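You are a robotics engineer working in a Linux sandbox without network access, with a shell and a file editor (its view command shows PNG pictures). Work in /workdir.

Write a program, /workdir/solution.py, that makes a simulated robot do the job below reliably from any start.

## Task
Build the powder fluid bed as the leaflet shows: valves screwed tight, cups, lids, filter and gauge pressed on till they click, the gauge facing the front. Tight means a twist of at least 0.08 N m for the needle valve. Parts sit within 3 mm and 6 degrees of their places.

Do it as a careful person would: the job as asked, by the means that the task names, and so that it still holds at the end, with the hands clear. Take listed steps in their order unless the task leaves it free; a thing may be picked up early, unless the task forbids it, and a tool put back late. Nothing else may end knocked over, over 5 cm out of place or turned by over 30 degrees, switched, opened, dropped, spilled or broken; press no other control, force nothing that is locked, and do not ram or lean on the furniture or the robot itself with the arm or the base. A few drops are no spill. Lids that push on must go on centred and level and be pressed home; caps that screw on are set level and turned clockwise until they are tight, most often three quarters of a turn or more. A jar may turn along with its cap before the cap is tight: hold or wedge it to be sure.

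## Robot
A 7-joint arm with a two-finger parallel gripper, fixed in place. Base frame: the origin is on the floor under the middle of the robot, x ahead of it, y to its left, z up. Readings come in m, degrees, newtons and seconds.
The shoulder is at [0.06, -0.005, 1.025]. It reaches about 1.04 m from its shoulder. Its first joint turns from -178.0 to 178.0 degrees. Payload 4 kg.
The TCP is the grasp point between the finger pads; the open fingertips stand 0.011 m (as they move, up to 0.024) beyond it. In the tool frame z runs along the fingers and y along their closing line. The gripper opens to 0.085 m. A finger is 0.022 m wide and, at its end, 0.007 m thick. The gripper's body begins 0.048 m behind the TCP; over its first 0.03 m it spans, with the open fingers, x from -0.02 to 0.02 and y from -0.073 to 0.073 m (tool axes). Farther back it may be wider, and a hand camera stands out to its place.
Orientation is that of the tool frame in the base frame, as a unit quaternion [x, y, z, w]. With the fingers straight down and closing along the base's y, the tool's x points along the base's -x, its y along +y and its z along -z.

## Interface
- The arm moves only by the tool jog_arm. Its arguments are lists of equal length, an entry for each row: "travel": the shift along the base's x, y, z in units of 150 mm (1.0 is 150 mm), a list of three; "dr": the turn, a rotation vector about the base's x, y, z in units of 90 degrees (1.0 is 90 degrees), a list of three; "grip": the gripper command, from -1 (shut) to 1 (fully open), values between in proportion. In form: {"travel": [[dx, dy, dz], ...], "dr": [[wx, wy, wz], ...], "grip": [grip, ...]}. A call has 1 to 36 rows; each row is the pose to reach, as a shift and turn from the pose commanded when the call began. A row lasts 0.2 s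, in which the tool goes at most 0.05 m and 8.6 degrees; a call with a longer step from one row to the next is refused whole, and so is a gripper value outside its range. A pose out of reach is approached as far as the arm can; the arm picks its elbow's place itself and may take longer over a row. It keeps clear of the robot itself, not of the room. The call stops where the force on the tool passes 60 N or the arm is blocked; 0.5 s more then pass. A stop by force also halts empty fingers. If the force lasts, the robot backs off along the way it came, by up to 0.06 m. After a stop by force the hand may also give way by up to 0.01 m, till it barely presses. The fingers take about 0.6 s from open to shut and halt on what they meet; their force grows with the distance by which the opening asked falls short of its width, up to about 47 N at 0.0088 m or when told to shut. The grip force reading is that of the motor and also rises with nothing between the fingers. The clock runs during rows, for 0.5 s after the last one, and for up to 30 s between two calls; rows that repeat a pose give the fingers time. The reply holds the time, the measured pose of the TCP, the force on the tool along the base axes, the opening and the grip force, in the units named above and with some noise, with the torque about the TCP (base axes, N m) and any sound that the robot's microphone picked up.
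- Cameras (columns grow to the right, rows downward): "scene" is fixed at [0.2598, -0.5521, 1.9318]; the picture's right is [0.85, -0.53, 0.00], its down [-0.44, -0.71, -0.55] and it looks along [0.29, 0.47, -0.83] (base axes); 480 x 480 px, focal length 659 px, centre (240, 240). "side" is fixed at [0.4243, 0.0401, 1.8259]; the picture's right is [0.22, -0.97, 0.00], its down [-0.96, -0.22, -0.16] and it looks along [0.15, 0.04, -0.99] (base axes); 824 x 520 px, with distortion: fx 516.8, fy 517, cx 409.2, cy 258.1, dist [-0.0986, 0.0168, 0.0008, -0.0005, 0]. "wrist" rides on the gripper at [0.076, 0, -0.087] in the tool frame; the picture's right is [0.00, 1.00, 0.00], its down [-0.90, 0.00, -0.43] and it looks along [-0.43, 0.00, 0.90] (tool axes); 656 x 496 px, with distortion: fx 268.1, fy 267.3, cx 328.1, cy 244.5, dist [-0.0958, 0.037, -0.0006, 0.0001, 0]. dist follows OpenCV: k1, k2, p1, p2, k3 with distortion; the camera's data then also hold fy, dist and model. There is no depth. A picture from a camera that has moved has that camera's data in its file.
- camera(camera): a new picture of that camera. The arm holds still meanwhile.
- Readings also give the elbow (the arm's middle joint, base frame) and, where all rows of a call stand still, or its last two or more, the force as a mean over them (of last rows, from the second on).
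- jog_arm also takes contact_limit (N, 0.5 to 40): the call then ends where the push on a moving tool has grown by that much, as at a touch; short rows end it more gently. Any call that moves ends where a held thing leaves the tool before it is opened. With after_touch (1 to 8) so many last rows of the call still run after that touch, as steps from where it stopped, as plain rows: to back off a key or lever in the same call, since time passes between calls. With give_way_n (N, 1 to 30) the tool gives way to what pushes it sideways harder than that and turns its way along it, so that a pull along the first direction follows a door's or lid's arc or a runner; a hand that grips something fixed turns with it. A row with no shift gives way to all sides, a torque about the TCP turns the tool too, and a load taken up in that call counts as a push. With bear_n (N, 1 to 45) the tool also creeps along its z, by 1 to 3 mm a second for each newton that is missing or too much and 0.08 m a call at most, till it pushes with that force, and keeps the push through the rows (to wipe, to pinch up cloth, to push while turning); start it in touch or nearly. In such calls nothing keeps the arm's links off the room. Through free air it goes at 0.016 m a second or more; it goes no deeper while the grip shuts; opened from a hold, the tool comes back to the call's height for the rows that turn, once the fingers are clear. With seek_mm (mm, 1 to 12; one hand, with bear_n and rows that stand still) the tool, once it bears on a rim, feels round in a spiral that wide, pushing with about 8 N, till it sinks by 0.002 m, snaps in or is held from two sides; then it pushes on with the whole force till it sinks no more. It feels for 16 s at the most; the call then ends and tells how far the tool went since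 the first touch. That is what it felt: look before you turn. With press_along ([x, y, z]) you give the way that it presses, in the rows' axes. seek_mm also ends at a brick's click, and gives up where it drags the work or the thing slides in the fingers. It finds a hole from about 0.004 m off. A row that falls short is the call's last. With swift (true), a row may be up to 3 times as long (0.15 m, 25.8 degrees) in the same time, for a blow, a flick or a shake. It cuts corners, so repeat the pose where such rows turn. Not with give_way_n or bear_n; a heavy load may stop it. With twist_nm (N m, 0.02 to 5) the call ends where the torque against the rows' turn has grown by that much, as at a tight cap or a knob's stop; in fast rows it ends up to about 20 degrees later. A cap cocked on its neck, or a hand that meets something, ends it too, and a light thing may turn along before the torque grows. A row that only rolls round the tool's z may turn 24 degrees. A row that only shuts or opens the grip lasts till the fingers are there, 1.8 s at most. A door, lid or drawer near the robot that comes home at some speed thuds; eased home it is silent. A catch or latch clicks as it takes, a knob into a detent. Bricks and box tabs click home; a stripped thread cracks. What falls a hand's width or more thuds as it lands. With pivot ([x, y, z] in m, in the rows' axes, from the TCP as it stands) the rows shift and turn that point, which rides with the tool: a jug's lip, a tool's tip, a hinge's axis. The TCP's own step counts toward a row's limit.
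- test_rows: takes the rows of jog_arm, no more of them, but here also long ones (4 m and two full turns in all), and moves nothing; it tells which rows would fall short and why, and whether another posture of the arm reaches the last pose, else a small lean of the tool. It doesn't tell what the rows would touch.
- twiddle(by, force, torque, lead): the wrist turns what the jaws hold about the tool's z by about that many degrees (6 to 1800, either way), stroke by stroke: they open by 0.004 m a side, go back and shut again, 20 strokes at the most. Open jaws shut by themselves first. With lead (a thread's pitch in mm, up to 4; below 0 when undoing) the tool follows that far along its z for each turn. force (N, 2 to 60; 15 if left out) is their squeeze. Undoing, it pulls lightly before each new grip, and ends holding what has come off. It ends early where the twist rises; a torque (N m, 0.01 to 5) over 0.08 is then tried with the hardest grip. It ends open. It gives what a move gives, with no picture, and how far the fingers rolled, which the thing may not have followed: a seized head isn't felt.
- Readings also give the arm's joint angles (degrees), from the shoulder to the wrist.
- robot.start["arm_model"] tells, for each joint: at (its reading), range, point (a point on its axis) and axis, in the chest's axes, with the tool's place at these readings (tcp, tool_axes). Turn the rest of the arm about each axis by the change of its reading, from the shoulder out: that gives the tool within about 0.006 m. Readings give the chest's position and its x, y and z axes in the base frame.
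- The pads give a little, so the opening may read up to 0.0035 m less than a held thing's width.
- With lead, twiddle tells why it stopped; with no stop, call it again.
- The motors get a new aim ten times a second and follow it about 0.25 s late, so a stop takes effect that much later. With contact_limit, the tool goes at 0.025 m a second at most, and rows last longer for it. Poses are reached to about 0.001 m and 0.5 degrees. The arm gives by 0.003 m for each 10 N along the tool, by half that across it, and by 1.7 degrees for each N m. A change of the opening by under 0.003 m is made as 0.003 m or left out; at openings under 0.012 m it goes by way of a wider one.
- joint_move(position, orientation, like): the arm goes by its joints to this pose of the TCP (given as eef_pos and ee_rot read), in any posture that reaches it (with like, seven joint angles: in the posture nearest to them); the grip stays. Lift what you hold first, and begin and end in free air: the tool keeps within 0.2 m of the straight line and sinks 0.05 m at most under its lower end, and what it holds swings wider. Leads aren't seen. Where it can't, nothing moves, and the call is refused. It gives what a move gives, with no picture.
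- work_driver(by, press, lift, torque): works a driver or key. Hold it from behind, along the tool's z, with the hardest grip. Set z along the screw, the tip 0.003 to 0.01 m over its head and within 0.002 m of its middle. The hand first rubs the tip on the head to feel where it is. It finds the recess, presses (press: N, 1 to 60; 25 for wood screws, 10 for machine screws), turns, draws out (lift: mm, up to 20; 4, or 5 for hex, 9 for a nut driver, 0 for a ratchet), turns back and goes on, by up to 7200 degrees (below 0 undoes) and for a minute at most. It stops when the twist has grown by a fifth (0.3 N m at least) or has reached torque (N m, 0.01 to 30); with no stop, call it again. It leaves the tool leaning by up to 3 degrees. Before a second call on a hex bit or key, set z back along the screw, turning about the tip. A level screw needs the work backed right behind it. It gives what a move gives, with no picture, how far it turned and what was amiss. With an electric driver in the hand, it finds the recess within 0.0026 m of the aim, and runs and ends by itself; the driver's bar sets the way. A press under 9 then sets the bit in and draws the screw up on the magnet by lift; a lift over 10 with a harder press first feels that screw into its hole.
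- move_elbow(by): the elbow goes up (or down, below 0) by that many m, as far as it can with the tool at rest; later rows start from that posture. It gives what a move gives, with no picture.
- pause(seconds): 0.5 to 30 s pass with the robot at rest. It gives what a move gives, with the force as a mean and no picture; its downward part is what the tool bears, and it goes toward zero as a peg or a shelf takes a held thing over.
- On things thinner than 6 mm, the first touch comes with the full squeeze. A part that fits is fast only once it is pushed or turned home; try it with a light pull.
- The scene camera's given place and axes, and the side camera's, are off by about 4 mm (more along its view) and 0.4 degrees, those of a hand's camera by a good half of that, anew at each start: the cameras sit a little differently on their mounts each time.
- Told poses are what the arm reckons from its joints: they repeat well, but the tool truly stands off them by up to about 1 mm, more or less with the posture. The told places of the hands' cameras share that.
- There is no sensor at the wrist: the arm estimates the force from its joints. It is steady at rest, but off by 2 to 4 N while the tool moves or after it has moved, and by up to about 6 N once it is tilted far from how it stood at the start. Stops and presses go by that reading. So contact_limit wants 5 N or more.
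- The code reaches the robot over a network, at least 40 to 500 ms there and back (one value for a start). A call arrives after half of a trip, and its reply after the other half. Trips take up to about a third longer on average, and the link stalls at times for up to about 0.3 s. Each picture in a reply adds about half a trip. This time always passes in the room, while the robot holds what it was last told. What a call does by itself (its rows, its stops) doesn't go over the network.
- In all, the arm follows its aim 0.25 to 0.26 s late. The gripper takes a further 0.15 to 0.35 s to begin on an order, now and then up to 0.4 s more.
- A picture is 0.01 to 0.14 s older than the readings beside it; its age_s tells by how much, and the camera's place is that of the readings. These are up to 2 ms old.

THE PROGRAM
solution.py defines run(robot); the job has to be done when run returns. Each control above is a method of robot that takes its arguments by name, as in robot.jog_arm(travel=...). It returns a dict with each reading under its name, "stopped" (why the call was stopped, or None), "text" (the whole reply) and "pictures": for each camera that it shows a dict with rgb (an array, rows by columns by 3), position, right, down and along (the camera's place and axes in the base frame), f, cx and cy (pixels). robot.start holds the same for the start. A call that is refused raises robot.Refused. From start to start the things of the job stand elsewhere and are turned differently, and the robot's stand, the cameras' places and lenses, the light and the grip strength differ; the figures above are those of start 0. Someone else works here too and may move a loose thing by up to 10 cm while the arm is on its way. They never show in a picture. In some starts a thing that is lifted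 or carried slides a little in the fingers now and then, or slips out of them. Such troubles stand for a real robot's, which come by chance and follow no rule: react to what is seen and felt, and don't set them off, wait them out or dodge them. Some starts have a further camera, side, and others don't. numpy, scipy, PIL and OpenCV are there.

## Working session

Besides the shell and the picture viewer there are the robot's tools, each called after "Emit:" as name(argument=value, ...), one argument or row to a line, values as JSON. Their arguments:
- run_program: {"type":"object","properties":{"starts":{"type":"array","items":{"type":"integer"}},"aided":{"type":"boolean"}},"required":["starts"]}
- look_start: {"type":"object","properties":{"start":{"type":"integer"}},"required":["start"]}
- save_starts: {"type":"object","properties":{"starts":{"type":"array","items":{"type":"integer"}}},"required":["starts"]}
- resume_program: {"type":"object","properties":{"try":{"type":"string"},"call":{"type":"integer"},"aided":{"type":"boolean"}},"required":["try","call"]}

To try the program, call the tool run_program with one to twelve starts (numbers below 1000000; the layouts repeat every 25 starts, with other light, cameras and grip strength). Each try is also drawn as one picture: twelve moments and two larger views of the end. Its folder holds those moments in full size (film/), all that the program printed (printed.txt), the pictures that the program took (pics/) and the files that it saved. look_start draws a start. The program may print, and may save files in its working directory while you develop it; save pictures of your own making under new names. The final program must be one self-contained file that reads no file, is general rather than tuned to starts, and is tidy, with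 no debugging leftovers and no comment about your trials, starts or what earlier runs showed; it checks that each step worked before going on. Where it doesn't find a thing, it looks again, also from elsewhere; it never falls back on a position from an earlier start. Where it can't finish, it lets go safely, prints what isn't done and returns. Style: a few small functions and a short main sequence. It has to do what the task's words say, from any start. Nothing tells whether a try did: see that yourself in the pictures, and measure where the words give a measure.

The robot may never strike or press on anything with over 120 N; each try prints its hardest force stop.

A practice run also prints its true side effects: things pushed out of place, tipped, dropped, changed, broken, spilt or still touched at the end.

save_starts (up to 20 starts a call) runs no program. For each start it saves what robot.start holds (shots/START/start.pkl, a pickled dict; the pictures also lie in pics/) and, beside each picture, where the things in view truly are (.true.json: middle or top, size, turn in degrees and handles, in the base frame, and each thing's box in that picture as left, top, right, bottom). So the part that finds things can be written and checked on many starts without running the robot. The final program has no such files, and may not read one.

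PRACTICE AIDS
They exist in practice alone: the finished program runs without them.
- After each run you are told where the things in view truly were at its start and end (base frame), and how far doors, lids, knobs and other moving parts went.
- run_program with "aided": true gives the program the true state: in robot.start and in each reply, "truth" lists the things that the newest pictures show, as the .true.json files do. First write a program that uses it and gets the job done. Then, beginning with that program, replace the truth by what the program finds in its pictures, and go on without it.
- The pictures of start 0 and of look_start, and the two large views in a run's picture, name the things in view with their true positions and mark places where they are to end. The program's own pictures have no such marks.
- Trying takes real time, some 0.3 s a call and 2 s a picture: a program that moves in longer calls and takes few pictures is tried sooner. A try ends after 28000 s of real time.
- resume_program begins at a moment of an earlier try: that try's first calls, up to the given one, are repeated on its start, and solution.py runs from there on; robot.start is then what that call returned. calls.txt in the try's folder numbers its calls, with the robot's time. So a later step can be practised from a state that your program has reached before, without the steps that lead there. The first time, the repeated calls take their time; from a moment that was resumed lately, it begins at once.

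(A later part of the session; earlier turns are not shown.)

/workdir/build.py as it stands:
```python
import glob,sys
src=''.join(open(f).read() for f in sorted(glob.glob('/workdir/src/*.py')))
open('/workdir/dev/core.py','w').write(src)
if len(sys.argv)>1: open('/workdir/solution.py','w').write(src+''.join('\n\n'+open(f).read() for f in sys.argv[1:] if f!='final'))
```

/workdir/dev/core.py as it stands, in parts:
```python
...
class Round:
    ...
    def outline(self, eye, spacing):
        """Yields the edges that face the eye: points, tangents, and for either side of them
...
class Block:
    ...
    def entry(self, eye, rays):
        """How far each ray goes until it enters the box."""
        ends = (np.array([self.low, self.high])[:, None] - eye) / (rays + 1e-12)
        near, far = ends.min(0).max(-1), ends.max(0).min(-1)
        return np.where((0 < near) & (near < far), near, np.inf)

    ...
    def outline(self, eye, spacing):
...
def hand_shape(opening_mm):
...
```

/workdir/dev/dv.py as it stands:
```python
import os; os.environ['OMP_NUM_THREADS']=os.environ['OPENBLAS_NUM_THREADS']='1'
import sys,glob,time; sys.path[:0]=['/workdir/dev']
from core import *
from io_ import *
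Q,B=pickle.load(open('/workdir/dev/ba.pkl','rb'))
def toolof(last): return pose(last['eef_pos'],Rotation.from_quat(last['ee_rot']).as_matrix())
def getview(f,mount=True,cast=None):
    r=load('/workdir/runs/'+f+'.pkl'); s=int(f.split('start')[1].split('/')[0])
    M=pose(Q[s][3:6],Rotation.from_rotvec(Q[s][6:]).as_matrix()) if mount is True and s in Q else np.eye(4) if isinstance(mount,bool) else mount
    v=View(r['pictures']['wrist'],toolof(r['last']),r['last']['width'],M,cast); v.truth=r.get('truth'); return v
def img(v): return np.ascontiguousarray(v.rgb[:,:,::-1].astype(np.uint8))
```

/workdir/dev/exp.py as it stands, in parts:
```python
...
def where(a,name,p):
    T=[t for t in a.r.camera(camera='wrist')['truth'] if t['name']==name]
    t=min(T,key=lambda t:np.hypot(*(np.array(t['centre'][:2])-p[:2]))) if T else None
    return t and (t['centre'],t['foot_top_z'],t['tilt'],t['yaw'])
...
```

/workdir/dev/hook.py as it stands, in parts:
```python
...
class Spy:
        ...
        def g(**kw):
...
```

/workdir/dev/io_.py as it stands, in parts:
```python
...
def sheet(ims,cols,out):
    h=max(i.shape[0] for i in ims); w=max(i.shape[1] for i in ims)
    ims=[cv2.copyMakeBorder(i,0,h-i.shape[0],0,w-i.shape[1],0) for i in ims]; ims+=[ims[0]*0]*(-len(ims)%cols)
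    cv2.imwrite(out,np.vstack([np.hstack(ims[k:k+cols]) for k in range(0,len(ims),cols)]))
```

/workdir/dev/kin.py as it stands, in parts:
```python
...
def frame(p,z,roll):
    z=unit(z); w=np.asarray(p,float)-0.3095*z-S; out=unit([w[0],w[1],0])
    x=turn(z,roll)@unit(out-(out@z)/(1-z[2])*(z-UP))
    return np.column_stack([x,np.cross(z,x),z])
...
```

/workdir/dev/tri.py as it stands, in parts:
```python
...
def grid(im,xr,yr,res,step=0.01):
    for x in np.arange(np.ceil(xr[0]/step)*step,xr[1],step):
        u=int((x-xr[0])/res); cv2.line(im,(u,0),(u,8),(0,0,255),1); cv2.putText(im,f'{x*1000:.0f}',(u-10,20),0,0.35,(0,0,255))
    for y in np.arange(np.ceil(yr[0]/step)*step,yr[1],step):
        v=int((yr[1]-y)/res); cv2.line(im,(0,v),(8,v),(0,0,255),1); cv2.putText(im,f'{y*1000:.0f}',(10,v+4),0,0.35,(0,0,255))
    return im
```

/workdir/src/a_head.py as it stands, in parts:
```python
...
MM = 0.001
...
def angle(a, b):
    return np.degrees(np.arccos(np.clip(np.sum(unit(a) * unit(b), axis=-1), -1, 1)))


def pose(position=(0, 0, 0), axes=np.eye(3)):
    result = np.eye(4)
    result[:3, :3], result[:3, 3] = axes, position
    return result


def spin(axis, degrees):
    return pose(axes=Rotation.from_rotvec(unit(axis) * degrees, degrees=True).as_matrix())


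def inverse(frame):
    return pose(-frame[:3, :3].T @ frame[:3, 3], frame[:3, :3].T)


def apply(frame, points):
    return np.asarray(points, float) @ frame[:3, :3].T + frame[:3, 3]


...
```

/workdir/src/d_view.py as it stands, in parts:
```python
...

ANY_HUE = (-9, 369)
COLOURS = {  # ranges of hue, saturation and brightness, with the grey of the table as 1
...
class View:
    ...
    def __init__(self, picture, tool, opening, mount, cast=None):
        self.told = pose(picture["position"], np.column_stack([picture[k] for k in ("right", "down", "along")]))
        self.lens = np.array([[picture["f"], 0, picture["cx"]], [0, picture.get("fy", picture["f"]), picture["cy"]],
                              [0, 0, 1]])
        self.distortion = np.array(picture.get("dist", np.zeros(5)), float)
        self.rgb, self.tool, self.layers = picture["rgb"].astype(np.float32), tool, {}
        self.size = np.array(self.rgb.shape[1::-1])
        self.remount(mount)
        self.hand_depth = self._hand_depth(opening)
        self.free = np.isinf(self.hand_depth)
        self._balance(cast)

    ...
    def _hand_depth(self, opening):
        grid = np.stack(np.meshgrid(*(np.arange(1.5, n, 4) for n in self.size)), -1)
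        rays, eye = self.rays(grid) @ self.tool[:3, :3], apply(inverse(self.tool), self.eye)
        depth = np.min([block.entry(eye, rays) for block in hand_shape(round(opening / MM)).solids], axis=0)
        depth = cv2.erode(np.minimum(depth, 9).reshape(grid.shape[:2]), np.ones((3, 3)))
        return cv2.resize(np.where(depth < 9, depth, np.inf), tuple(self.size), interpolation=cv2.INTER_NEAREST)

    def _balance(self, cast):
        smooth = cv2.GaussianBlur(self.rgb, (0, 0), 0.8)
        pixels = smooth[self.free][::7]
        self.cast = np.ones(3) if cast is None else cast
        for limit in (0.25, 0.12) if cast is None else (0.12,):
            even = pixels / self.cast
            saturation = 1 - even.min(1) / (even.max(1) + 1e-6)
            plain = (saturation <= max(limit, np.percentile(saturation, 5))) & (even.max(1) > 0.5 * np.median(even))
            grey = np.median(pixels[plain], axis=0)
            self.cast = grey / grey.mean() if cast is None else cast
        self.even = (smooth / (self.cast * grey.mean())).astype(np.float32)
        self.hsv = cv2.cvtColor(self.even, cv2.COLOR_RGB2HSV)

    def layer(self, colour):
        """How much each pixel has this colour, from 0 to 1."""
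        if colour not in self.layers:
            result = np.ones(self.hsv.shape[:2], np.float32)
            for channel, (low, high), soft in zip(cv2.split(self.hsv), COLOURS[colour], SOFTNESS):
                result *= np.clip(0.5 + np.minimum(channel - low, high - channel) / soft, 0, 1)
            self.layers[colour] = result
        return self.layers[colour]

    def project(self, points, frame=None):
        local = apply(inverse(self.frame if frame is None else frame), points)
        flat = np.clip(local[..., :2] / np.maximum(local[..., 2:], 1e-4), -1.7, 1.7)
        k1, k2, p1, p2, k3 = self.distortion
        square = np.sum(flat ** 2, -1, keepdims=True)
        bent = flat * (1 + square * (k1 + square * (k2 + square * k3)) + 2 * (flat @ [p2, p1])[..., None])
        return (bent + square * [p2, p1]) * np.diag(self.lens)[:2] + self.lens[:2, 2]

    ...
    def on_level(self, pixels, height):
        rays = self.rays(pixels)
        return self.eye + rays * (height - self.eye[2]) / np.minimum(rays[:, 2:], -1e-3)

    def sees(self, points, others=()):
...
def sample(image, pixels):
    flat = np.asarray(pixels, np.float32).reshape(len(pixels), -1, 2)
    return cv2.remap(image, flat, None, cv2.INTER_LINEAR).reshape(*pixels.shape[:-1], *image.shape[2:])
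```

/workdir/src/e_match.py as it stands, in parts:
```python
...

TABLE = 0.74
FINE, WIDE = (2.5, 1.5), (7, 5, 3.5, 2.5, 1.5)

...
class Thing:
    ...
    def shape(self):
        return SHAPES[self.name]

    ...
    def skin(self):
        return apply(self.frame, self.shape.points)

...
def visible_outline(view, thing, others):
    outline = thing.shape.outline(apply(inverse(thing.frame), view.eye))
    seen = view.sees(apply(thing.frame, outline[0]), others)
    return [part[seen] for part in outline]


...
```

Emit:
run_program(
  starts=[28,30,33,34,35,36,38,39,40,42,44,49],
  aided=true,
)

```text
start 28: the program ran to its end; ended at 52 s after 31 calls; force stops 0; side effects: none; picture: runs/011_start28/film.png
truly, at the start (base frame, m): fluid bed base middle [0.678, 0.074, 0.765], turned 149.0 degrees; porous disc middle [0.571, 0.412, 0.763], turned 11.0 degrees; porous disc middle [0.583, 0.348, 0.763], turned 11.0 degrees; porous disc middle [0.596, 0.283, 0.763], turned 11.0 degrees; powder cup middle [0.742, 0.333, 0.777], turned 92.0 degrees; cup lid middle [0.649, -0.279, 0.765], turned -95.0 degrees; needle valve middle [0.584, -0.213, 0.772], turned -95.0 degrees; powder cup middle [0.729, 0.414, 0.777], turned -53.0 degrees; cup lid middle [0.642, -0.345, 0.765], turned -95.0 degrees; needle valve middle [0.579, -0.272, 0.772], turned -95.0 degrees; powder cup middle [0.658, 0.362, 0.788], turned -79.0 degrees; cup lid middle [0.655, -0.213, 0.765], turned -95.0 degrees; needle valve middle [0.573, -0.332, 0.772], turned -95.0 degrees; air gauge middle [0.722, -0.331, 0.787], turned -95.0 degrees; air filter middle [0.73, -0.241, 0.788], turned -95.0 degrees; valve and lid board middle [0.647, -0.279, 0.753], turned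 -95.0 degrees
truly, at the end (base frame, m): fluid bed base middle [0.678, 0.074, 0.765], turned 149.0 degrees; porous disc middle [0.571, 0.412, 0.763], turned 11.0 degrees; porous disc middle [0.583, 0.348, 0.763], turned 11.0 degrees; porous disc middle [0.596, 0.283, 0.763], turned 11.0 degrees; powder cup middle [0.742, 0.333, 0.777], turned 92.0 degrees; cup lid middle [0.649, -0.279, 0.765], turned -95.0 degrees; needle valve middle [0.584, -0.213, 0.772], turned -95.0 degrees; powder cup middle [0.729, 0.414, 0.777], turned -53.0 degrees; cup lid middle [0.642, -0.345, 0.765], turned -95.0 degrees; needle valve middle [0.579, -0.272, 0.772], turned -95.0 degrees; powder cup middle [0.658, 0.362, 0.788], turned -79.0 degrees; cup lid middle [0.655, -0.213, 0.765], turned -95.0 degrees; needle valve middle [0.573, -0.332, 0.772], turned -95.0 degrees; air gauge middle [0.722, -0.331, 0.787], turned -95.0 degrees; air filter middle [0.73, -0.241, 0.788], turned -95.0 degrees; cup and disc board middle [0.65, 0.361, 0.749], turned -79.0 degrees

start 30: the program ran to its end; ended at 53 s after 31 calls; force stops 0; side effects: none; picture: runs/011_start30/film.png
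truly, at the start (base frame, m): fluid bed base middle [0.568, -0.08, 0.765], turned -35.0 degrees; porous disc middle [0.471, 0.288, 0.763], turned 13.0 degrees; porous disc middle [0.485, 0.224, 0.763], turned 13.0 degrees; porous disc middle [0.5, 0.159, 0.763], turned 13.0 degrees; powder cup middle [0.631, 0.195, 0.788], turned -77.0 degrees; cup lid middle [0.565, -0.368, 0.765], turned -101.0 degrees; needle valve middle [0.508, -0.295, 0.772], turned -101.0 degrees; powder cup middle [0.605, 0.312, 0.788], turned -77.0 degrees; cup lid middle [0.552, -0.432, 0.765], turned -101.0 degrees; needle valve middle [0.497, -0.354, 0.772], turned -101.0 degrees; powder cup middle [0.538, 0.263, 0.777], turned 115.0 degrees; cup lid middle [0.578, -0.303, 0.765], turned -101.0 degrees; needle valve middle [0.485, -0.413, 0.772], turned -101.0 degrees; air gauge middle [0.633, -0.427, 0.787], turned -101.0 degrees; air filter middle [0.651, -0.339, 0.788], turned -101.0 degrees; valve and lid board middle [0.563, -0.367, 0.753], turned -101.0 degrees
truly, at the end (base frame, m): fluid bed base middle [0.568, -0.08, 0.765], turned -35.0 degrees; porous disc middle [0.471, 0.288, 0.763], turned 13.0 degrees; porous disc middle [0.485, 0.224, 0.763], turned 13.0 degrees; porous disc middle [0.5, 0.159, 0.763], turned 13.0 degrees; powder cup middle [0.631, 0.195, 0.788], turned -77.0 degrees; cup lid middle [0.565, -0.368, 0.765], turned -101.0 degrees; needle valve middle [0.508, -0.295, 0.772], turned -101.0 degrees; powder cup middle [0.605, 0.312, 0.788], turned -77.0 degrees; cup lid middle [0.552, -0.432, 0.765], turned -101.0 degrees; needle valve middle [0.497, -0.354, 0.772], turned -101.0 degrees; powder cup middle [0.538, 0.263, 0.777], turned 115.0 degrees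; cup lid middle [0.578, -0.303, 0.765], turned -101.0 degrees; needle valve middle [0.485, -0.413, 0.772], turned -101.0 degrees; air gauge middle [0.633, -0.427, 0.787], turned -101.0 degrees; air filter middle [0.651, -0.339, 0.788], turned -101.0 degrees; cup and disc board middle [0.552, 0.239, 0.749], turned -77.0 degrees

start 33: the program ran to its end; ended at 54 s after 31 calls; force stops 0; side effects: none; picture: runs/011_start33/film.png
truly, at the start (base frame, m): fluid bed base middle [0.673, 0.083, 0.765], turned -93.0 degrees; porous disc middle [0.539, 0.455, 0.763], turned 10.0 degrees; porous disc middle [0.55, 0.39, 0.763], turned 10.0 degrees; porous disc middle [0.561, 0.325, 0.763], turned 10.0 degrees; powder cup middle [0.716, 0.334, 0.777], turned 92.0 degrees; cup lid middle [0.618, -0.23, 0.765], turned -95.0 degrees; needle valve middle [0.554, -0.164, 0.772], turned -95.0 degrees; powder cup middle [0.674, 0.472, 0.788], turned -80.0 degrees; cup lid middle [0.612, -0.296, 0.765], turned -95.0 degrees; needle valve middle [0.548, -0.223, 0.772], turned -95.0 degrees; powder cup middle [0.625, 0.403, 0.788], turned -80.0 degrees; cup lid middle [0.624, -0.164, 0.765], turned -95.0 degrees; needle valve middle [0.518, -0.262, 0.765], turned 27.0 degrees; air gauge middle [0.691, -0.282, 0.787], turned -95.0 degrees; air filter middle [0.7, -0.193, 0.788], turned -95.0 degrees; cup and disc board middle [0.617, 0.402, 0.749], turned -80.0 degrees
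truly, at the end (base frame, m): fluid bed base middle [0.673, 0.083, 0.765], turned -93.0 degrees; porous disc middle [0.539, 0.455, 0.763], turned 10.0 degrees; porous disc middle [0.55, 0.39, 0.763], turned 10.0 degrees; porous disc middle [0.561, 0.325, 0.763], turned 10.0 degrees; powder cup middle [0.716, 0.334, 0.777], turned 92.0 degrees; cup lid middle [0.618, -0.23, 0.765], turned -95.0 degrees; needle valve middle [0.554, -0.164, 0.772], turned -95.0 degrees; powder cup middle [0.674, 0.472, 0.788], turned -80.0 degrees; cup lid middle [0.612, -0.296, 0.765], turned -95.0 degrees; needle valve middle [0.548, -0.223, 0.772], turned -95.0 degrees; powder cup middle [0.625, 0.403, 0.788], turned -80.0 degrees; cup lid middle [0.624, -0.164, 0.765], turned -95.0 degrees; needle valve middle [0.518, -0.262, 0.765], turned 27.0 degrees; air gauge middle [0.691, -0.282, 0.787], turned -95.0 degrees; air filter middle [0.7, -0.193, 0.788], turned -95.0 degrees; cup and disc board middle [0.617, 0.402, 0.749], turned -80.0 degrees

start 34: the program ran to its end; ended at 59 s after 31 calls; force stops 0; side effects: none; picture: runs/011_start34/film.png
truly, at the start (base frame, m): fluid bed base middle [0.717, 0.058, 0.765], turned -5.0 degrees; porous disc middle [0.623, 0.445, 0.763], turned 12.0 degrees; porous disc middle [0.636, 0.38, 0.763], turned 12.0 degrees; porous disc middle [0.65, 0.316, 0.763], turned 12.0 degrees; powder cup middle [0.782, 0.349, 0.788], turned -78.0 degrees; cup lid middle [0.7, -0.177, 0.765], turned -83.0 degrees; needle valve middle [0.623, -0.126, 0.772], turned -83.0 degrees; powder cup middle [0.757, 0.467, 0.788], turned -78.0 degrees; cup lid middle [0.708, -0.243, 0.765], turned -83.0 degrees; needle valve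 middle [0.63, -0.186, 0.772], turned -83.0 degrees; powder cup middle [0.711, 0.396, 0.788], turned -78.0 degrees; cup lid middle [0.692, -0.112, 0.765], turned -83.0 degrees; needle valve middle [0.638, -0.245, 0.772], turned -83.0 degrees; air gauge middle [0.783, -0.212, 0.787], turned -83.0 degrees; air filter middle [0.743, -0.111, 0.766], turned -178.0 degrees; valve and lid board middle [0.698, -0.177, 0.753], turned -83.0 degrees
truly, at the end (base frame, m): fluid bed base middle [0.717, 0.058, 0.765], turned -5.0 degrees; porous disc middle [0.623, 0.445, 0.763], turned 12.0 degrees; porous disc middle [0.636, 0.38, 0.763], turned 12.0 degrees; porous disc middle [0.65, 0.316, 0.763], turned 12.0 degrees; powder cup middle [0.782, 0.349, 0.788], turned -78.0 degrees; cup lid middle [0.7, -0.177, 0.765], turned -83.0 degrees; needle valve middle [0.623, -0.126, 0.772], turned -83.0 degrees; powder cup middle [0.757, 0.467, 0.788], turned -78.0 degrees; cup lid middle [0.708, -0.243, 0.765], turned -83.0 degrees; needle valve middle [0.63, -0.186, 0.772], turned -83.0 degrees; powder cup middle [0.711, 0.396, 0.788], turned -78.0 degrees; cup lid middle [0.692, -0.112, 0.765], turned -83.0 degrees; needle valve middle [0.638, -0.245, 0.772], turned -83.0 degrees; air gauge middle [0.783, -0.212, 0.787], turned -83.0 degrees; air filter middle [0.743, -0.111, 0.766], turned -178.0 degrees; cup and disc board middle [0.703, 0.394, 0.749], turned -78.0 degrees

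start 35: the program ran to its end; ended at 50 s after 31 calls; force stops 0; side effects: none; picture: runs/011_start35/film.png
truly, at the start (base frame, m): fluid bed base middle [0.674, 0.042, 0.765], turned -167.0 degrees; porous disc middle [0.59, 0.358, 0.763], turned -2.0 degrees; porous disc middle [0.588, 0.292, 0.763], turned -2.0 degrees; porous disc middle [0.586, 0.226, 0.763], turned -2.0 degrees; powder cup middle [0.723, 0.229, 0.788], turned -92.0 degrees; cup lid middle [0.694, -0.319, 0.765], turned -83.0 degrees; needle valve middle [0.617, -0.269, 0.772], turned -83.0 degrees; powder cup middle [0.726, 0.349, 0.788], turned -92.0 degrees; cup lid middle [0.702, -0.385, 0.765], turned -83.0 degrees; needle valve middle [0.625, -0.328, 0.772], turned -83.0 degrees; powder cup middle [0.664, 0.29, 0.788], turned -92.0 degrees; cup lid middle [0.686, -0.254, 0.765], turned -83.0 degrees; needle valve middle [0.601, -0.38, 0.765], turned -36.0 degrees; air gauge middle [0.777, -0.354, 0.787], turned -83.0 degrees; air filter middle [0.766, -0.265, 0.788], turned -83.0 degrees; valve and lid board middle [0.692, -0.32, 0.753], turned -83.0 degrees
truly, at the end (base frame, m): fluid bed base middle [0.674, 0.042, 0.765], turned -167.0 degrees; porous disc middle [0.59, 0.358, 0.763], turned -2.0 degrees; porous disc middle [0.588, 0.292, 0.763], turned -2.0 degrees; porous disc middle [0.586, 0.226, 0.763], turned -2.0 degrees; powder cup middle [0.723, 0.229, 0.788], turned -92.0 degrees; cup lid middle [0.694, -0.319, 0.765], turned -83.0 degrees; needle valve middle [0.617, -0.269, 0.772], turned -83.0 degrees; powder cup middle [0.726, 0.349, 0.788], turned -92.0 degrees; cup lid middle [0.702, -0.385, 0.765], turned -83.0 degrees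; needle valve middle [0.625, -0.328, 0.772], turned -83.0 degrees; powder cup middle [0.664, 0.29, 0.788], turned -92.0 degrees; cup lid middle [0.686, -0.254, 0.765], turned -83.0 degrees; needle valve middle [0.601, -0.38, 0.765], turned -36.0 degrees; air gauge middle [0.777, -0.354, 0.787], turned -83.0 degrees; air filter middle [0.766, -0.265, 0.788], turned -83.0 degrees; cup and disc board middle [0.656, 0.291, 0.749], turned -92.0 degrees

start 36: the program ran to its end; ended at 54 s after 31 calls; force stops 0; side effects: none; picture: runs/011_start36/film.png
truly, at the start (base frame, m): fluid bed base middle [0.674, 0.134, 0.765], turned -12.0 degrees; porous disc middle [0.593, 0.48, 0.763], turned -10.0 degrees; porous disc middle [0.581, 0.415, 0.763], turned -10.0 degrees; porous disc middle [0.57, 0.35, 0.763], turned -10.0 degrees; powder cup middle [0.726, 0.347, 0.777], turned 56.0 degrees; cup lid middle [0.655, -0.16, 0.765], turned -65.0 degrees; needle valve middle [0.567, -0.136, 0.772], turned -65.0 degrees; powder cup middle [0.738, 0.448, 0.777], turned 131.0 degrees; cup lid middle [0.683, -0.22, 0.765], turned -65.0 degrees; needle valve middle [0.592, -0.19, 0.772], turned -65.0 degrees; powder cup middle [0.656, 0.402, 0.788], turned -100.0 degrees; cup lid middle [0.627, -0.1, 0.765], turned -65.0 degrees; needle valve middle [0.617, -0.244, 0.772], turned -65.0 degrees; air gauge middle [0.745, -0.168, 0.787], turned -65.0 degrees; air filter middle [0.677, -0.098, 0.766], turned -176.0 degrees; valve and lid board middle [0.654, -0.161, 0.753], turned -65.0 degrees
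truly, at the end (base frame, m): fluid bed base middle [0.674, 0.134, 0.765], turned -12.0 degrees; porous disc middle [0.593, 0.48, 0.763], turned -10.0 degrees; porous disc middle [0.581, 0.415, 0.763], turned -10.0 degrees; porous disc middle [0.57, 0.35, 0.763], turned -10.0 degrees; powder cup middle [0.726, 0.347, 0.777], turned 56.0 degrees; cup lid middle [0.655, -0.16, 0.765], turned -65.0 degrees; needle valve middle [0.567, -0.136, 0.772], turned -65.0 degrees; powder cup middle [0.738, 0.448, 0.777], turned 131.0 degrees; cup lid middle [0.683, -0.22, 0.765], turned -65.0 degrees; needle valve middle [0.592, -0.19, 0.772], turned -65.0 degrees; powder cup middle [0.656, 0.402, 0.788], turned -100.0 degrees; cup lid middle [0.627, -0.1, 0.765], turned -65.0 degrees; needle valve middle [0.617, -0.244, 0.772], turned -65.0 degrees; air gauge middle [0.745, -0.168, 0.787], turned -65.0 degrees; air filter middle [0.677, -0.098, 0.766], turned -176.0 degrees; cup and disc board middle [0.649, 0.404, 0.749], turned -100.0 degrees

start 38: the program ran to its end; ended at 62 s after 31 calls; force stops 0; side effects: none; picture: runs/011_start38/film.png
truly, at the start (base frame, m): fluid bed base middle [0.678, 0.004, 0.765], turned 10.0 degrees; porous disc middle [0.644, 0.38, 0.763], turned -23.0 degrees; porous disc middle [0.618, 0.319, 0.763], turned -23.0 degrees; porous disc middle [0.592, 0.258, 0.763], turned -23.0 degrees; powder cup middle [0.72, 0.211, 0.788], turned -113.0 degrees; cup lid middle [0.665, -0.333, 0.765], turned -105.0 degrees; needle valve middle [0.612, -0.258, 0.772], turned -105.0 degrees; powder cup middle [0.766, 0.321, 0.788], turned -113.0 degrees; cup lid middle [0.648, -0.397, 0.765], turned -105.0 degrees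; needle valve middle [0.597, -0.316, 0.772], turned -105.0 degrees; powder cup middle [0.688, 0.29, 0.788], turned -113.0 degrees; cup lid middle [0.682, -0.27, 0.765], turned -105.0 degrees; needle valve middle [0.629, -0.509, 0.753], turned -21.0 degrees; air gauge middle [0.729, -0.397, 0.787], turned -105.0 degrees; air filter middle [0.752, -0.31, 0.788], turned -105.0 degrees; cup and disc board middle [0.68, 0.293, 0.749], turned -113.0 degrees
truly, at the end (base frame, m): fluid bed base middle [0.678, 0.004, 0.765], turned 10.0 degrees; porous disc middle [0.644, 0.38, 0.763], turned -23.0 degrees; porous disc middle [0.618, 0.319, 0.763], turned -23.0 degrees; porous disc middle [0.592, 0.258, 0.763], turned -23.0 degrees; powder cup middle [0.72, 0.211, 0.788], turned -113.0 degrees; cup lid middle [0.665, -0.333, 0.765], turned -105.0 degrees; needle valve middle [0.612, -0.258, 0.772], turned -105.0 degrees; powder cup middle [0.766, 0.321, 0.788], turned -113.0 degrees; cup lid middle [0.648, -0.397, 0.765], turned -105.0 degrees; needle valve middle [0.597, -0.316, 0.772], turned -105.0 degrees; powder cup middle [0.651, 0.258, 0.788], turned -115.0 degrees; cup lid middle [0.682, -0.27, 0.765], turned -105.0 degrees; needle valve middle [0.629, -0.509, 0.753], turned -21.0 degrees; air gauge middle [0.729, -0.397, 0.787], turned -105.0 degrees; air filter middle [0.752, -0.31, 0.788], turned -105.0 degrees; cup and disc board middle [0.68, 0.293, 0.749], turned -113.0 degrees

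start 39: the program ran to its end; ended at 57 s after 31 calls; force stops 0; side effects: none; picture: runs/011_start39/film.png
truly, at the start (base frame, m): fluid bed base middle [0.624, -0.132, 0.765], turned 174.0 degrees; porous disc middle [0.579, 0.299, 0.763], turned -2.0 degrees; porous disc middle [0.577, 0.233, 0.763], turned -2.0 degrees; porous disc middle [0.575, 0.167, 0.763], turned -2.0 degrees; powder cup middle [0.698, 0.145, 0.777], turned 55.0 degrees; cup lid middle [0.645, -0.376, 0.765], turned -110.0 degrees; needle valve middle [0.6, -0.296, 0.772], turned -110.0 degrees; powder cup middle [0.715, 0.289, 0.788], turned -92.0 degrees; cup lid middle [0.589, -0.437, 0.765], turned -126.0 degrees; needle valve middle [0.579, -0.352, 0.772], turned -110.0 degrees; powder cup middle [0.653, 0.231, 0.788], turned -92.0 degrees; cup lid middle [0.668, -0.314, 0.765], turned -110.0 degrees; needle valve middle [0.559, -0.409, 0.772], turned -110.0 degrees; air gauge middle [0.654, -0.435, 0.762], turned 81.0 degrees; air filter middle [0.734, -0.361, 0.788], turned -110.0 degrees; valve and lid board middle [0.643, -0.376, 0.753], turned -110.0 degrees
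truly, at the end (base frame, m): fluid bed base middle [0.624, -0.132, 0.765], turned 174.0 degrees; porous disc middle [0.579, 0.299, 0.763], turned -2.0 degrees; porous disc middle [0.577, 0.233, 0.763], turned -2.0 degrees; porous disc middle [0.575, 0.167, 0.763], turned -2.0 degrees; powder cup middle [0.698, 0.145, 0.777], turned 55.0 degrees; cup lid middle [0.645, -0.376, 0.765], turned -110.0 degrees; needle valve middle [0.6, -0.296, 0.772], turned -110.0 degrees; powder cup middle [0.715, 0.289, 0.788], turned -92.0 degrees; cup lid middle [0.589, -0.437, 0.765], turned -126.0 degrees; needle valve middle [0.579, -0.352, 0.772], turned -110.0 degrees; powder cup middle [0.653, 0.231, 0.788], turned -92.0 degrees; cup lid middle [0.668, -0.314, 0.765], turned -110.0 degrees; needle valve middle [0.559, -0.409, 0.772], turned -110.0 degrees; air gauge middle [0.654, -0.435, 0.762], turned 81.0 degrees; air filter middle [0.734, -0.361, 0.788], turned -110.0 degrees; cup and disc board middle [0.645, 0.231, 0.749], turned -92.0 degrees

start 40: the program ran to its end; ended at 56 s after 31 calls; force stops 0; side effects: none; picture: runs/011_start40/film.png
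truly, at the start (base frame, m): fluid bed base middle [0.754, -0.02, 0.765], turned -97.0 degrees; porous disc middle [0.612, 0.355, 0.763], turned 9.0 degrees; porous disc middle [0.623, 0.29, 0.763], turned 9.0 degrees; porous disc middle [0.633, 0.224, 0.763], turned 9.0 degrees; powder cup middle [0.755, 0.223, 0.777], turned -75.0 degrees; cup lid middle [0.689, -0.314, 0.765], turned -96.0 degrees; needle valve middle [0.597, -0.264, 0.767], turned -151.0 degrees; powder cup middle [0.747, 0.371, 0.788], turned -81.0 degrees; cup lid middle [0.683, -0.379, 0.765], turned -96.0 degrees; needle valve middle [0.62, -0.306, 0.772], turned -96.0 degrees; powder cup middle [0.698, 0.302, 0.788], turned -81.0 degrees; cup lid middle [0.696, -0.248, 0.765], turned -96.0 degrees; needle valve middle [0.614, -0.366, 0.772], turned -96.0 degrees; air gauge middle [0.762, -0.366, 0.787], turned -96.0 degrees; air filter middle [0.772, -0.277, 0.788], turned -96.0 degrees; cup and disc board middle [0.69, 0.3, 0.749], turned -81.0 degrees
truly, at the end (base frame, m): fluid bed base middle [0.754, -0.02, 0.765], turned -97.0 degrees; porous disc middle [0.612, 0.355, 0.763], turned 9.0 degrees; porous disc middle [0.623, 0.29, 0.763], turned 9.0 degrees; porous disc middle [0.633, 0.224, 0.763], turned 9.0 degrees; powder cup middle [0.755, 0.223, 0.777], turned -75.0 degrees; cup lid middle [0.689, -0.314, 0.765], turned -96.0 degrees; needle valve middle [0.597, -0.264, 0.767], turned -151.0 degrees; powder cup middle [0.747, 0.371, 0.788], turned -81.0 degrees; cup lid middle [0.683, -0.379, 0.765], turned -96.0 degrees; needle valve middle [0.62, -0.306, 0.772], turned -96.0 degrees; powder cup middle [0.698, 0.302, 0.788], turned -81.0 degrees; cup lid middle [0.696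, -0.248, 0.765], turned -96.0 degrees; needle valve middle [0.614, -0.366, 0.772], turned -96.0 degrees; air gauge middle [0.762, -0.366, 0.787], turned -96.0 degrees; air filter middle [0.772, -0.277, 0.788], turned -96.0 degrees; cup and disc board middle [0.69, 0.3, 0.749], turned -81.0 degrees

start 42: the program ran to its end; ended at 60 s after 31 calls; force stops 0; side effects: none; picture: runs/011_start42/film.png
truly, at the start (base frame, m): fluid bed base middle [0.674, 0.056, 0.765], turned -89.0 degrees; porous disc middle [0.57, 0.405, 0.763], turned 15.0 degrees; porous disc middle [0.587, 0.342, 0.763], turned 15.0 degrees; porous disc middle [0.604, 0.278, 0.763], turned 15.0 degrees; powder cup middle [0.734, 0.319, 0.788], turned -75.0 degrees; cup lid middle [0.621, -0.236, 0.765], turned -96.0 degrees; needle valve middle [0.557, -0.169, 0.772], turned -96.0 degrees; powder cup middle [0.719, 0.414, 0.777], turned -94.0 degrees; cup lid middle [0.614, -0.302, 0.765], turned -96.0 degrees; needle valve middle [0.525, -0.239, 0.768], turned 125.0 degrees; powder cup middle [0.661, 0.361, 0.788], turned -75.0 degrees; cup lid middle [0.628, -0.17, 0.765], turned -96.0 degrees; needle valve middle [0.545, -0.288, 0.772], turned -96.0 degrees; air gauge middle [0.693, -0.289, 0.787], turned -96.0 degrees; air filter middle [0.703, -0.199, 0.788], turned -96.0 degrees; valve and lid board middle [0.619, -0.236, 0.753], turned -96.0 degrees
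truly, at the end (base frame, m): fluid bed base middle [0.674, 0.056, 0.765], turned -89.0 degrees; porous disc middle [0.57, 0.405, 0.763], turned 15.0 degrees; porous disc middle [0.587, 0.342, 0.763], turned 15.0 degrees; porous disc middle [0.604, 0.278, 0.763], turned 15.0 degrees; powder cup middle [0.734, 0.319, 0.788], turned -75.0 degrees; cup lid middle [0.621, -0.236, 0.765], turned -96.0 degrees; needle valve middle [0.557, -0.169, 0.772], turned -96.0 degrees; powder cup middle [0.719, 0.414, 0.777], turned -94.0 degrees; cup lid middle [0.614, -0.302, 0.765], turned -96.0 degrees; needle valve middle [0.525, -0.239, 0.768], turned 125.0 degrees; powder cup middle [0.661, 0.361, 0.788], turned -75.0 degrees; cup lid middle [0.628, -0.17, 0.765], turned -96.0 degrees; needle valve middle [0.545, -0.288, 0.772], turned -96.0 degrees; air gauge middle [0.693, -0.289, 0.787], turned -96.0 degrees; air filter middle [0.703, -0.199, 0.788], turned -96.0 degrees; cup and disc board middle [0.653, 0.359, 0.749], turned -75.0 degrees

start 44: the program ran to its end; ended at 56 s after 31 calls; force stops 0; side effects: none; picture: runs/011_start44/film.png
truly, at the start (base frame, m): fluid bed base middle [0.623, -0.02, 0.765], turned 139.0 degrees; porous disc middle [0.564, 0.381, 0.763], turned -13.0 degrees; porous disc middle [0.55, 0.317, 0.763], turned -13.0 degrees; porous disc middle [0.535, 0.253, 0.763], turned -13.0 degrees; powder cup middle [0.669, 0.212, 0.777], turned 130.0 degrees; cup lid middle [0.632, -0.321, 0.765], turned -90.0 degrees; needle valve middle [0.562, -0.261, 0.772], turned -90.0 degrees; powder cup middle [0.696, 0.346, 0.788], turned -103.0 degrees; cup lid middle [0.633, -0.387, 0.765], turned -90.0 degrees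; needle valve middle [0.562, -0.321, 0.772], turned -90.0 degrees; powder cup middle [0.624, 0.3, 0.788], turned -103.0 degrees; cup lid middle [0.632, -0.255, 0.765], turned -90.0 degrees; needle valve middle [0.563, -0.381, 0.772], turned -90.0 degrees; air gauge middle [0.9, -0.423, 0.75], turned -81.0 degrees; air filter middle [0.71, -0.276, 0.788], turned -90.0 degrees; cup and disc board middle [0.616, 0.302, 0.749], turned -103.0 degrees
truly, at the end (base frame, m): fluid bed base middle [0.623, -0.02, 0.765], turned 139.0 degrees; porous disc middle [0.564, 0.381, 0.763], turned -13.0 degrees; porous disc middle [0.55, 0.317, 0.763], turned -13.0 degrees; porous disc middle [0.535, 0.253, 0.763], turned -13.0 degrees; powder cup middle [0.669, 0.212, 0.777], turned 130.0 degrees; cup lid middle [0.632, -0.321, 0.765], turned -90.0 degrees; needle valve middle [0.562, -0.261, 0.772], turned -90.0 degrees; powder cup middle [0.696, 0.346, 0.788], turned -103.0 degrees; cup lid middle [0.633, -0.387, 0.765], turned -90.0 degrees; needle valve middle [0.562, -0.321, 0.772], turned -90.0 degrees; powder cup middle [0.624, 0.3, 0.788], turned -103.0 degrees; cup lid middle [0.632, -0.255, 0.765], turned -90.0 degrees; needle valve middle [0.563, -0.381, 0.772], turned -90.0 degrees; air gauge middle [0.9, -0.423, 0.75], turned -81.0 degrees; air filter middle [0.71, -0.276, 0.788], turned -90.0 degrees; cup and disc board middle [0.616, 0.302, 0.749], turned -103.0 degrees

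start 49: the program ran to its end; ended at 62 s after 31 calls; force stops 0; side effects: none; picture: runs/011_start49/film.png
truly, at the start (base frame, m): fluid bed base middle [0.673, 0.015, 0.765], turned -159.0 degrees; porous disc middle [0.647, 0.387, 0.763], turned -13.0 degrees; porous disc middle [0.632, 0.323, 0.763], turned -13.0 degrees; porous disc middle [0.617, 0.258, 0.763], turned -13.0 degrees; powder cup middle [0.761, 0.208, 0.777], turned -175.0 degrees; cup lid middle [0.676, -0.314, 0.765], turned -91.0 degrees; needle valve middle [0.608, -0.252, 0.772], turned -91.0 degrees; powder cup middle [0.778, 0.35, 0.788], turned -103.0 degrees; cup lid middle [0.674, -0.38, 0.765], turned -91.0 degrees; needle valve middle [0.606, -0.312, 0.772], turned -91.0 degrees; powder cup middle [0.706, 0.305, 0.788], turned -103.0 degrees; cup lid middle [0.684, -0.229, 0.765], turned -180.0 degrees; needle valve middle [0.605, -0.372, 0.772], turned -91.0 degrees; air gauge middle [0.753, -0.361, 0.787], turned -91.0 degrees; air filter middle [0.755, -0.271, 0.788], turned -91.0 degrees; valve and lid board middle [0.674, -0.314, 0.753], turned -91.0 degrees
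truly, at the end (base frame, m): fluid bed base middle [0.673, 0.015, 0.765], turned -159.0 degrees; porous disc middle [0.647, 0.387, 0.763], turned -13.0 degrees; porous disc middle [0.632, 0.323, 0.763], turned -13.0 degrees; porous disc middle [0.617, 0.258, 0.763], turned -13.0 degrees; powder cup middle [0.761, 0.208, 0.777], turned -175.0 degrees; cup lid middle [0.676, -0.314, 0.765], turned -91.0 degrees; needle valve middle [0.608, -0.252, 0.772], turned -91.0 degrees; powder cup middle [0.778, 0.35, 0.788], turned -103.0 degrees; cup lid middle [0.674, -0.38, 0.765], turned -91.0 degrees; needle valve middle [0.606, -0.312, 0.772], turned -91.0 degrees; powder cup middle [0.706, 0.305, 0.788], turned -103.0 degrees; cup lid middle [0.684, -0.229, 0.765], turned -180.0 degrees; needle valve middle [0.605, -0.372, 0.772], turned -91.0 degrees; air gauge middle [0.753, -0.361, 0.787], turned -91.0 degrees; air filter middle [0.755, -0.271, 0.788], turned -91.0 degrees; cup and disc board middle [0.698, 0.307, 0.749], turned -103.0 degrees
```

```bash
cd /workdir
python3 - <<'E'
p='/workdir/src/d_view.py'; s=open(p).read()
a=s.index('        self.hand_depth = self._hand_depth(opening)'); b=s.index('    def layer(')
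s=s[:a]+'''        grid = np.stack(np.meshgrid(*(np.arange(1.5, n, 4) for n in self.size)), -1)
        self.hand_depth = self._hand_depth(grid, opening)
        self.free = np.isinf(self.hand_depth)
        self._balance(grid.reshape(-1, 2).astype(int), cast)

    def remount(self, mount):
        self.frame = self.told @ mount
        self.eye = self.frame[:3, 3]

    def _hand_depth(self, grid, opening):
        rays, eye = self.rays(grid) @ self.tool[:3, :3], apply(inverse(self.tool), self.eye)
        depth = np.min([block.entry(eye, rays) for block in hand_shape(round(opening / MM)).solids], axis=0)
        depth = cv2.erode(np.minimum(depth, 9).reshape(grid.shape[:2]), np.ones((3, 3)))
        return cv2.resize(np.where(depth < 9, depth, np.inf), tuple(self.size), interpolation=cv2.INTER_NEAREST)

    def _balance(self, grid, cast):
        """Evens out colour cast and brightness, so that the table is a neutral 1."""
        smooth = cv2.GaussianBlur(self.rgb, (0, 0), 0.7)
        free = self.free[grid[:, 1], grid[:, 0]]
        middle = free & np.all(np.abs(self.on_level(grid, TABLE)[:, :2] - [0.67, 0]) < [0.2, 0.55], -1)
        pixels = smooth[tuple(grid[middle if middle.sum() > 1000 else free].T[::-1])]
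        self.cast = np.ones(3) if cast is None else cast
        for limit in (0.25, 0.1) if cast is None else (0.1,):
            even = pixels / self.cast
            saturation = 1 - even.min(1) / (even.max(1) + 1e-6)
            plain = (saturation <= max(limit, np.percentile(saturation, 5))) & (even.max(1) > 0.4 * np.median(even))
            grey = np.median(pixels[plain], axis=0)
            self.cast = grey / grey.mean() if cast is None else cast
        self.even = (smooth / (self.cast * grey.mean())).astype(np.float32)
        self.hsv = cv2.cvtColor(self.even, cv2.COLOR_RGB2HSV)

'''+s[b:]
s=s.replace('ANY_HUE = (-9, 369)','TABLE = 0.74\nANY_HUE = (-9, 369)')
open(p,'w').write(s)
p='/workdir/src/e_match.py'; s=open(p).read(); s=s.replace('TABLE = 0.74\n',''); open(p,'w').write(s)
E
python3 build.py; cat >> dev/dv.py <<'E'
STARTS=[28,30,33,34,35,36,38,39,40,42,44,49]
def views(run,ks,mount=np.eye(4),cast=None):
    if cast is None: cast=np.median([getview(f'{run}/p{k:03d}',mount).cast for k in range(5)],0)
    return [getview(f'{run}/p{k:03d}',mount,cast) for k in ks]
def truths(V):
    T={}
    for v in V:
        for t in v.truth or []: T.setdefault((t['name'],tuple(t['centre'][:2])),t)
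    return list(T.values())
def overlay(v,things,z=1):
    im=cv2.resize(img(v),None,fx=z,fy=z,interpolation=cv2.INTER_CUBIC)
    for t in things:
        o=visible_outline(v,t,[u for u in things if u is not t])
        for q in v.project(apply(t.frame,o[0])): cv2.circle(im,tuple(((q+.5)*z-.5).round().astype(int)),0 if z<2 else 1,(0,0,255),-1)
    return im
def desc(t):
    a=t.frame[:3,2]; return f"{t.name:11s} {np.round(t.middle*1000,1)} tilt {angle(a,Z):.0f} yaw {np.degrees(np.arctan2(t.frame[1,0],t.frame[0,0])):.0f}"
E
cat > dev/t_col.py <<'E'
from dv import *
ims=[]
def st(V,P):
    h=np.vstack([sample(v.hsv,v.project(P[v.sees(P)])[:,None])[:,0] for v in V if v.sees(P).any()]); return h
def f(h,q=(10,50,90)): 
    a=np.percentile(h,q,axis=0).T; return f"H{a[0].round().astype(int)} S{a[1].round(2)} V{a[2].round(2)}"
for s in STARTS:
    V=views(f'011_start{s}',range(5)); T={t['name']:t for t in truths(V)}
    G=np.array([[x,y,.74] for x in np.arange(.5,.85,.02) for y in np.arange(-.5,.5,.02)]); g=st(V,G); g=g[g[:,1]<.1]
    out=f"{s} {V[0].cast.round(2)} table S{np.percentile(g[:,1],90):.2f} V{np.percentile(g[:,2],[3,97]).round(2)}"
    if 'fluid bed leaflet' in T:
        L=T['fluid bed leaflet']; F=pose([*L['centre'][:2],.74])@spin(Z,L['yaw'])@pose([0,-.0965,0])@spin(X,65); t=Thing('leaflet',F)
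        h=st(V,t.skin[t.shape.normals[:,2]>.5]); out+=' paper '+f(h[h[:,2]>np.percentile(h[:,2],40)])
        ims.append(overlay(V[1],[t],2)[:600:2,::2].copy()); 
        for q in V[1].project(apply(F,t.shape.outline(Z)[0])): cv2.circle(ims[-1],tuple(q.round().astype(int)),2,(0,0,255),-1)
    D=np.array([np.array(t['centre'])+[dx,dy,.005] for t in truths(V) if t['name']=='porous disc' for dx in(-.006,.006) for dy in (-.006,.006)]); 
    B=T['cup and disc board']; W=apply(pose([*B['centre'][:2],.752])@spin(Z,B['yaw']),[[x,y,0] for x in (-.092,-.033,.033,.092) for y in np.arange(-.085,-.04,.005)])
    print(out); print('     disc',f(st(V,D)),'wood',f(st(V,W),(25,50,90)))
sheet(ims[:6],2,'../v/a.png')
E
cd dev; python3 t_col.py
```

```text
28 [1.05 1.   0.94] table S0.04 V[0.62 1.34]
     disc H[41 42 43] S[0.27 0.28 0.28] V[1.57 1.68 1.71] wood H[36 37 39] S[0.38 0.39 0.43] V[1.3  1.37 1.45]
30 [1.02 1.01 0.97] table S0.07 V[0.62 1.66] paper H[35 39 43] S[0.07 0.08 0.09] V[1.33 1.54 1.87]
     disc H[41 42 42] S[0.28 0.29 0.3 ] V[1.86 1.93 1.96] wood H[35 36 37] S[0.38 0.4  0.41] V[1.23 1.39 1.67]
33 [1.07 1.01 0.92] table S0.07 V[0.53 1.46] paper H[36 39 44] S[0.07 0.08 0.09] V[1.19 1.36 1.52]
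     disc H[42 43 44] S[0.27 0.27 0.28] V[1.33 1.53 1.68] wood H[37 37 39] S[0.38 0.39 0.42] V[1.17 1.27 1.41]
34 [0.98 1.01 1.01] table S0.04 V[0.61 1.28]
     disc H[41 41 42] S[0.28 0.28 0.29] V[1.6  1.63 1.68] wood H[36 37 39] S[0.38 0.39 0.42] V[1.31 1.37 1.46]
35 [1.02 1.   0.98] table S0.03 V[0.63 1.35] paper H[36 38 40] S[0.07 0.08 0.09] V[1.47 1.59 1.77]
     disc H[41 41 42] S[0.28 0.29 0.29] V[1.68 1.71 1.76] wood H[36 37 38] S[0.38 0.39 0.42] V[1.34 1.38 1.51]
36 [1.04 1.01 0.95] table S0.04 V[0.62 1.31]
     disc H[41 42 42] S[0.28 0.28 0.29] V[1.45 1.61 1.69] wood H[36 37 38] S[0.39 0.41 0.43] V[1.17 1.26 1.44]
38 [1.02 1.01 0.96] table S0.03 V[0.62 1.36]
     disc H[41 42 43] S[0.27 0.28 0.28] V[1.54 1.62 1.7 ] wood H[36 37 39] S[0.38 0.4  0.43] V[1.14 1.25 1.51]
39 [1.01 1.01 0.99] table S0.05 V[0.68 1.6 ] paper H[32 35 39] S[0.07 0.08 0.09] V[1.45 1.6  1.83]
     disc H[40 41 42] S[0.29 0.3  0.3 ] V[1.55 1.74 1.81] wood H[35 35 36] S[0.37 0.39 0.43] V[1.27 1.39 1.55]
40 [1.   1.02 0.98] table S0.03 V[0.63 1.28] paper H[33 36 38] S[0.06 0.08 0.09] V[1.5  1.58 1.66]
     disc H[40 41 42] S[0.28 0.28 0.28] V[1.58 1.67 1.7 ] wood H[35 36 40] S[0.37 0.4  0.42] V[1.23 1.34 1.48]
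42 [1.05 1.01 0.94] table S0.05 V[0.62 1.49]
     disc H[41 42 43] S[0.28 0.29 0.29] V[1.61 1.69 1.74] wood H[36 36 39] S[0.39 0.4  0.43] V[1.3  1.35 1.45]
44 [1.05 1.   0.94] table S0.04 V[0.65 1.45] paper H[35 39 44] S[0.06 0.07 0.08] V[1.34 1.45 1.61]
     disc H[42 43 44] S[0.27 0.27 0.28] V[1.58 1.66 1.72] wood H[36 37 38] S[0.38 0.39 0.41] V[1.27 1.33 1.45]
49 [1.05 1.01 0.94] table S0.04 V[0.61 1.35] paper H[32 36 40] S[0.07 0.08 0.09] V[1.42 1.57 1.78]
     disc H[41 42 43] S[0.29 0.29 0.3 ] V[1.54 1.68 1.75] wood H[36 36 38] S[0.4  0.41 0.44] V[1.29 1.36 1.48]
```

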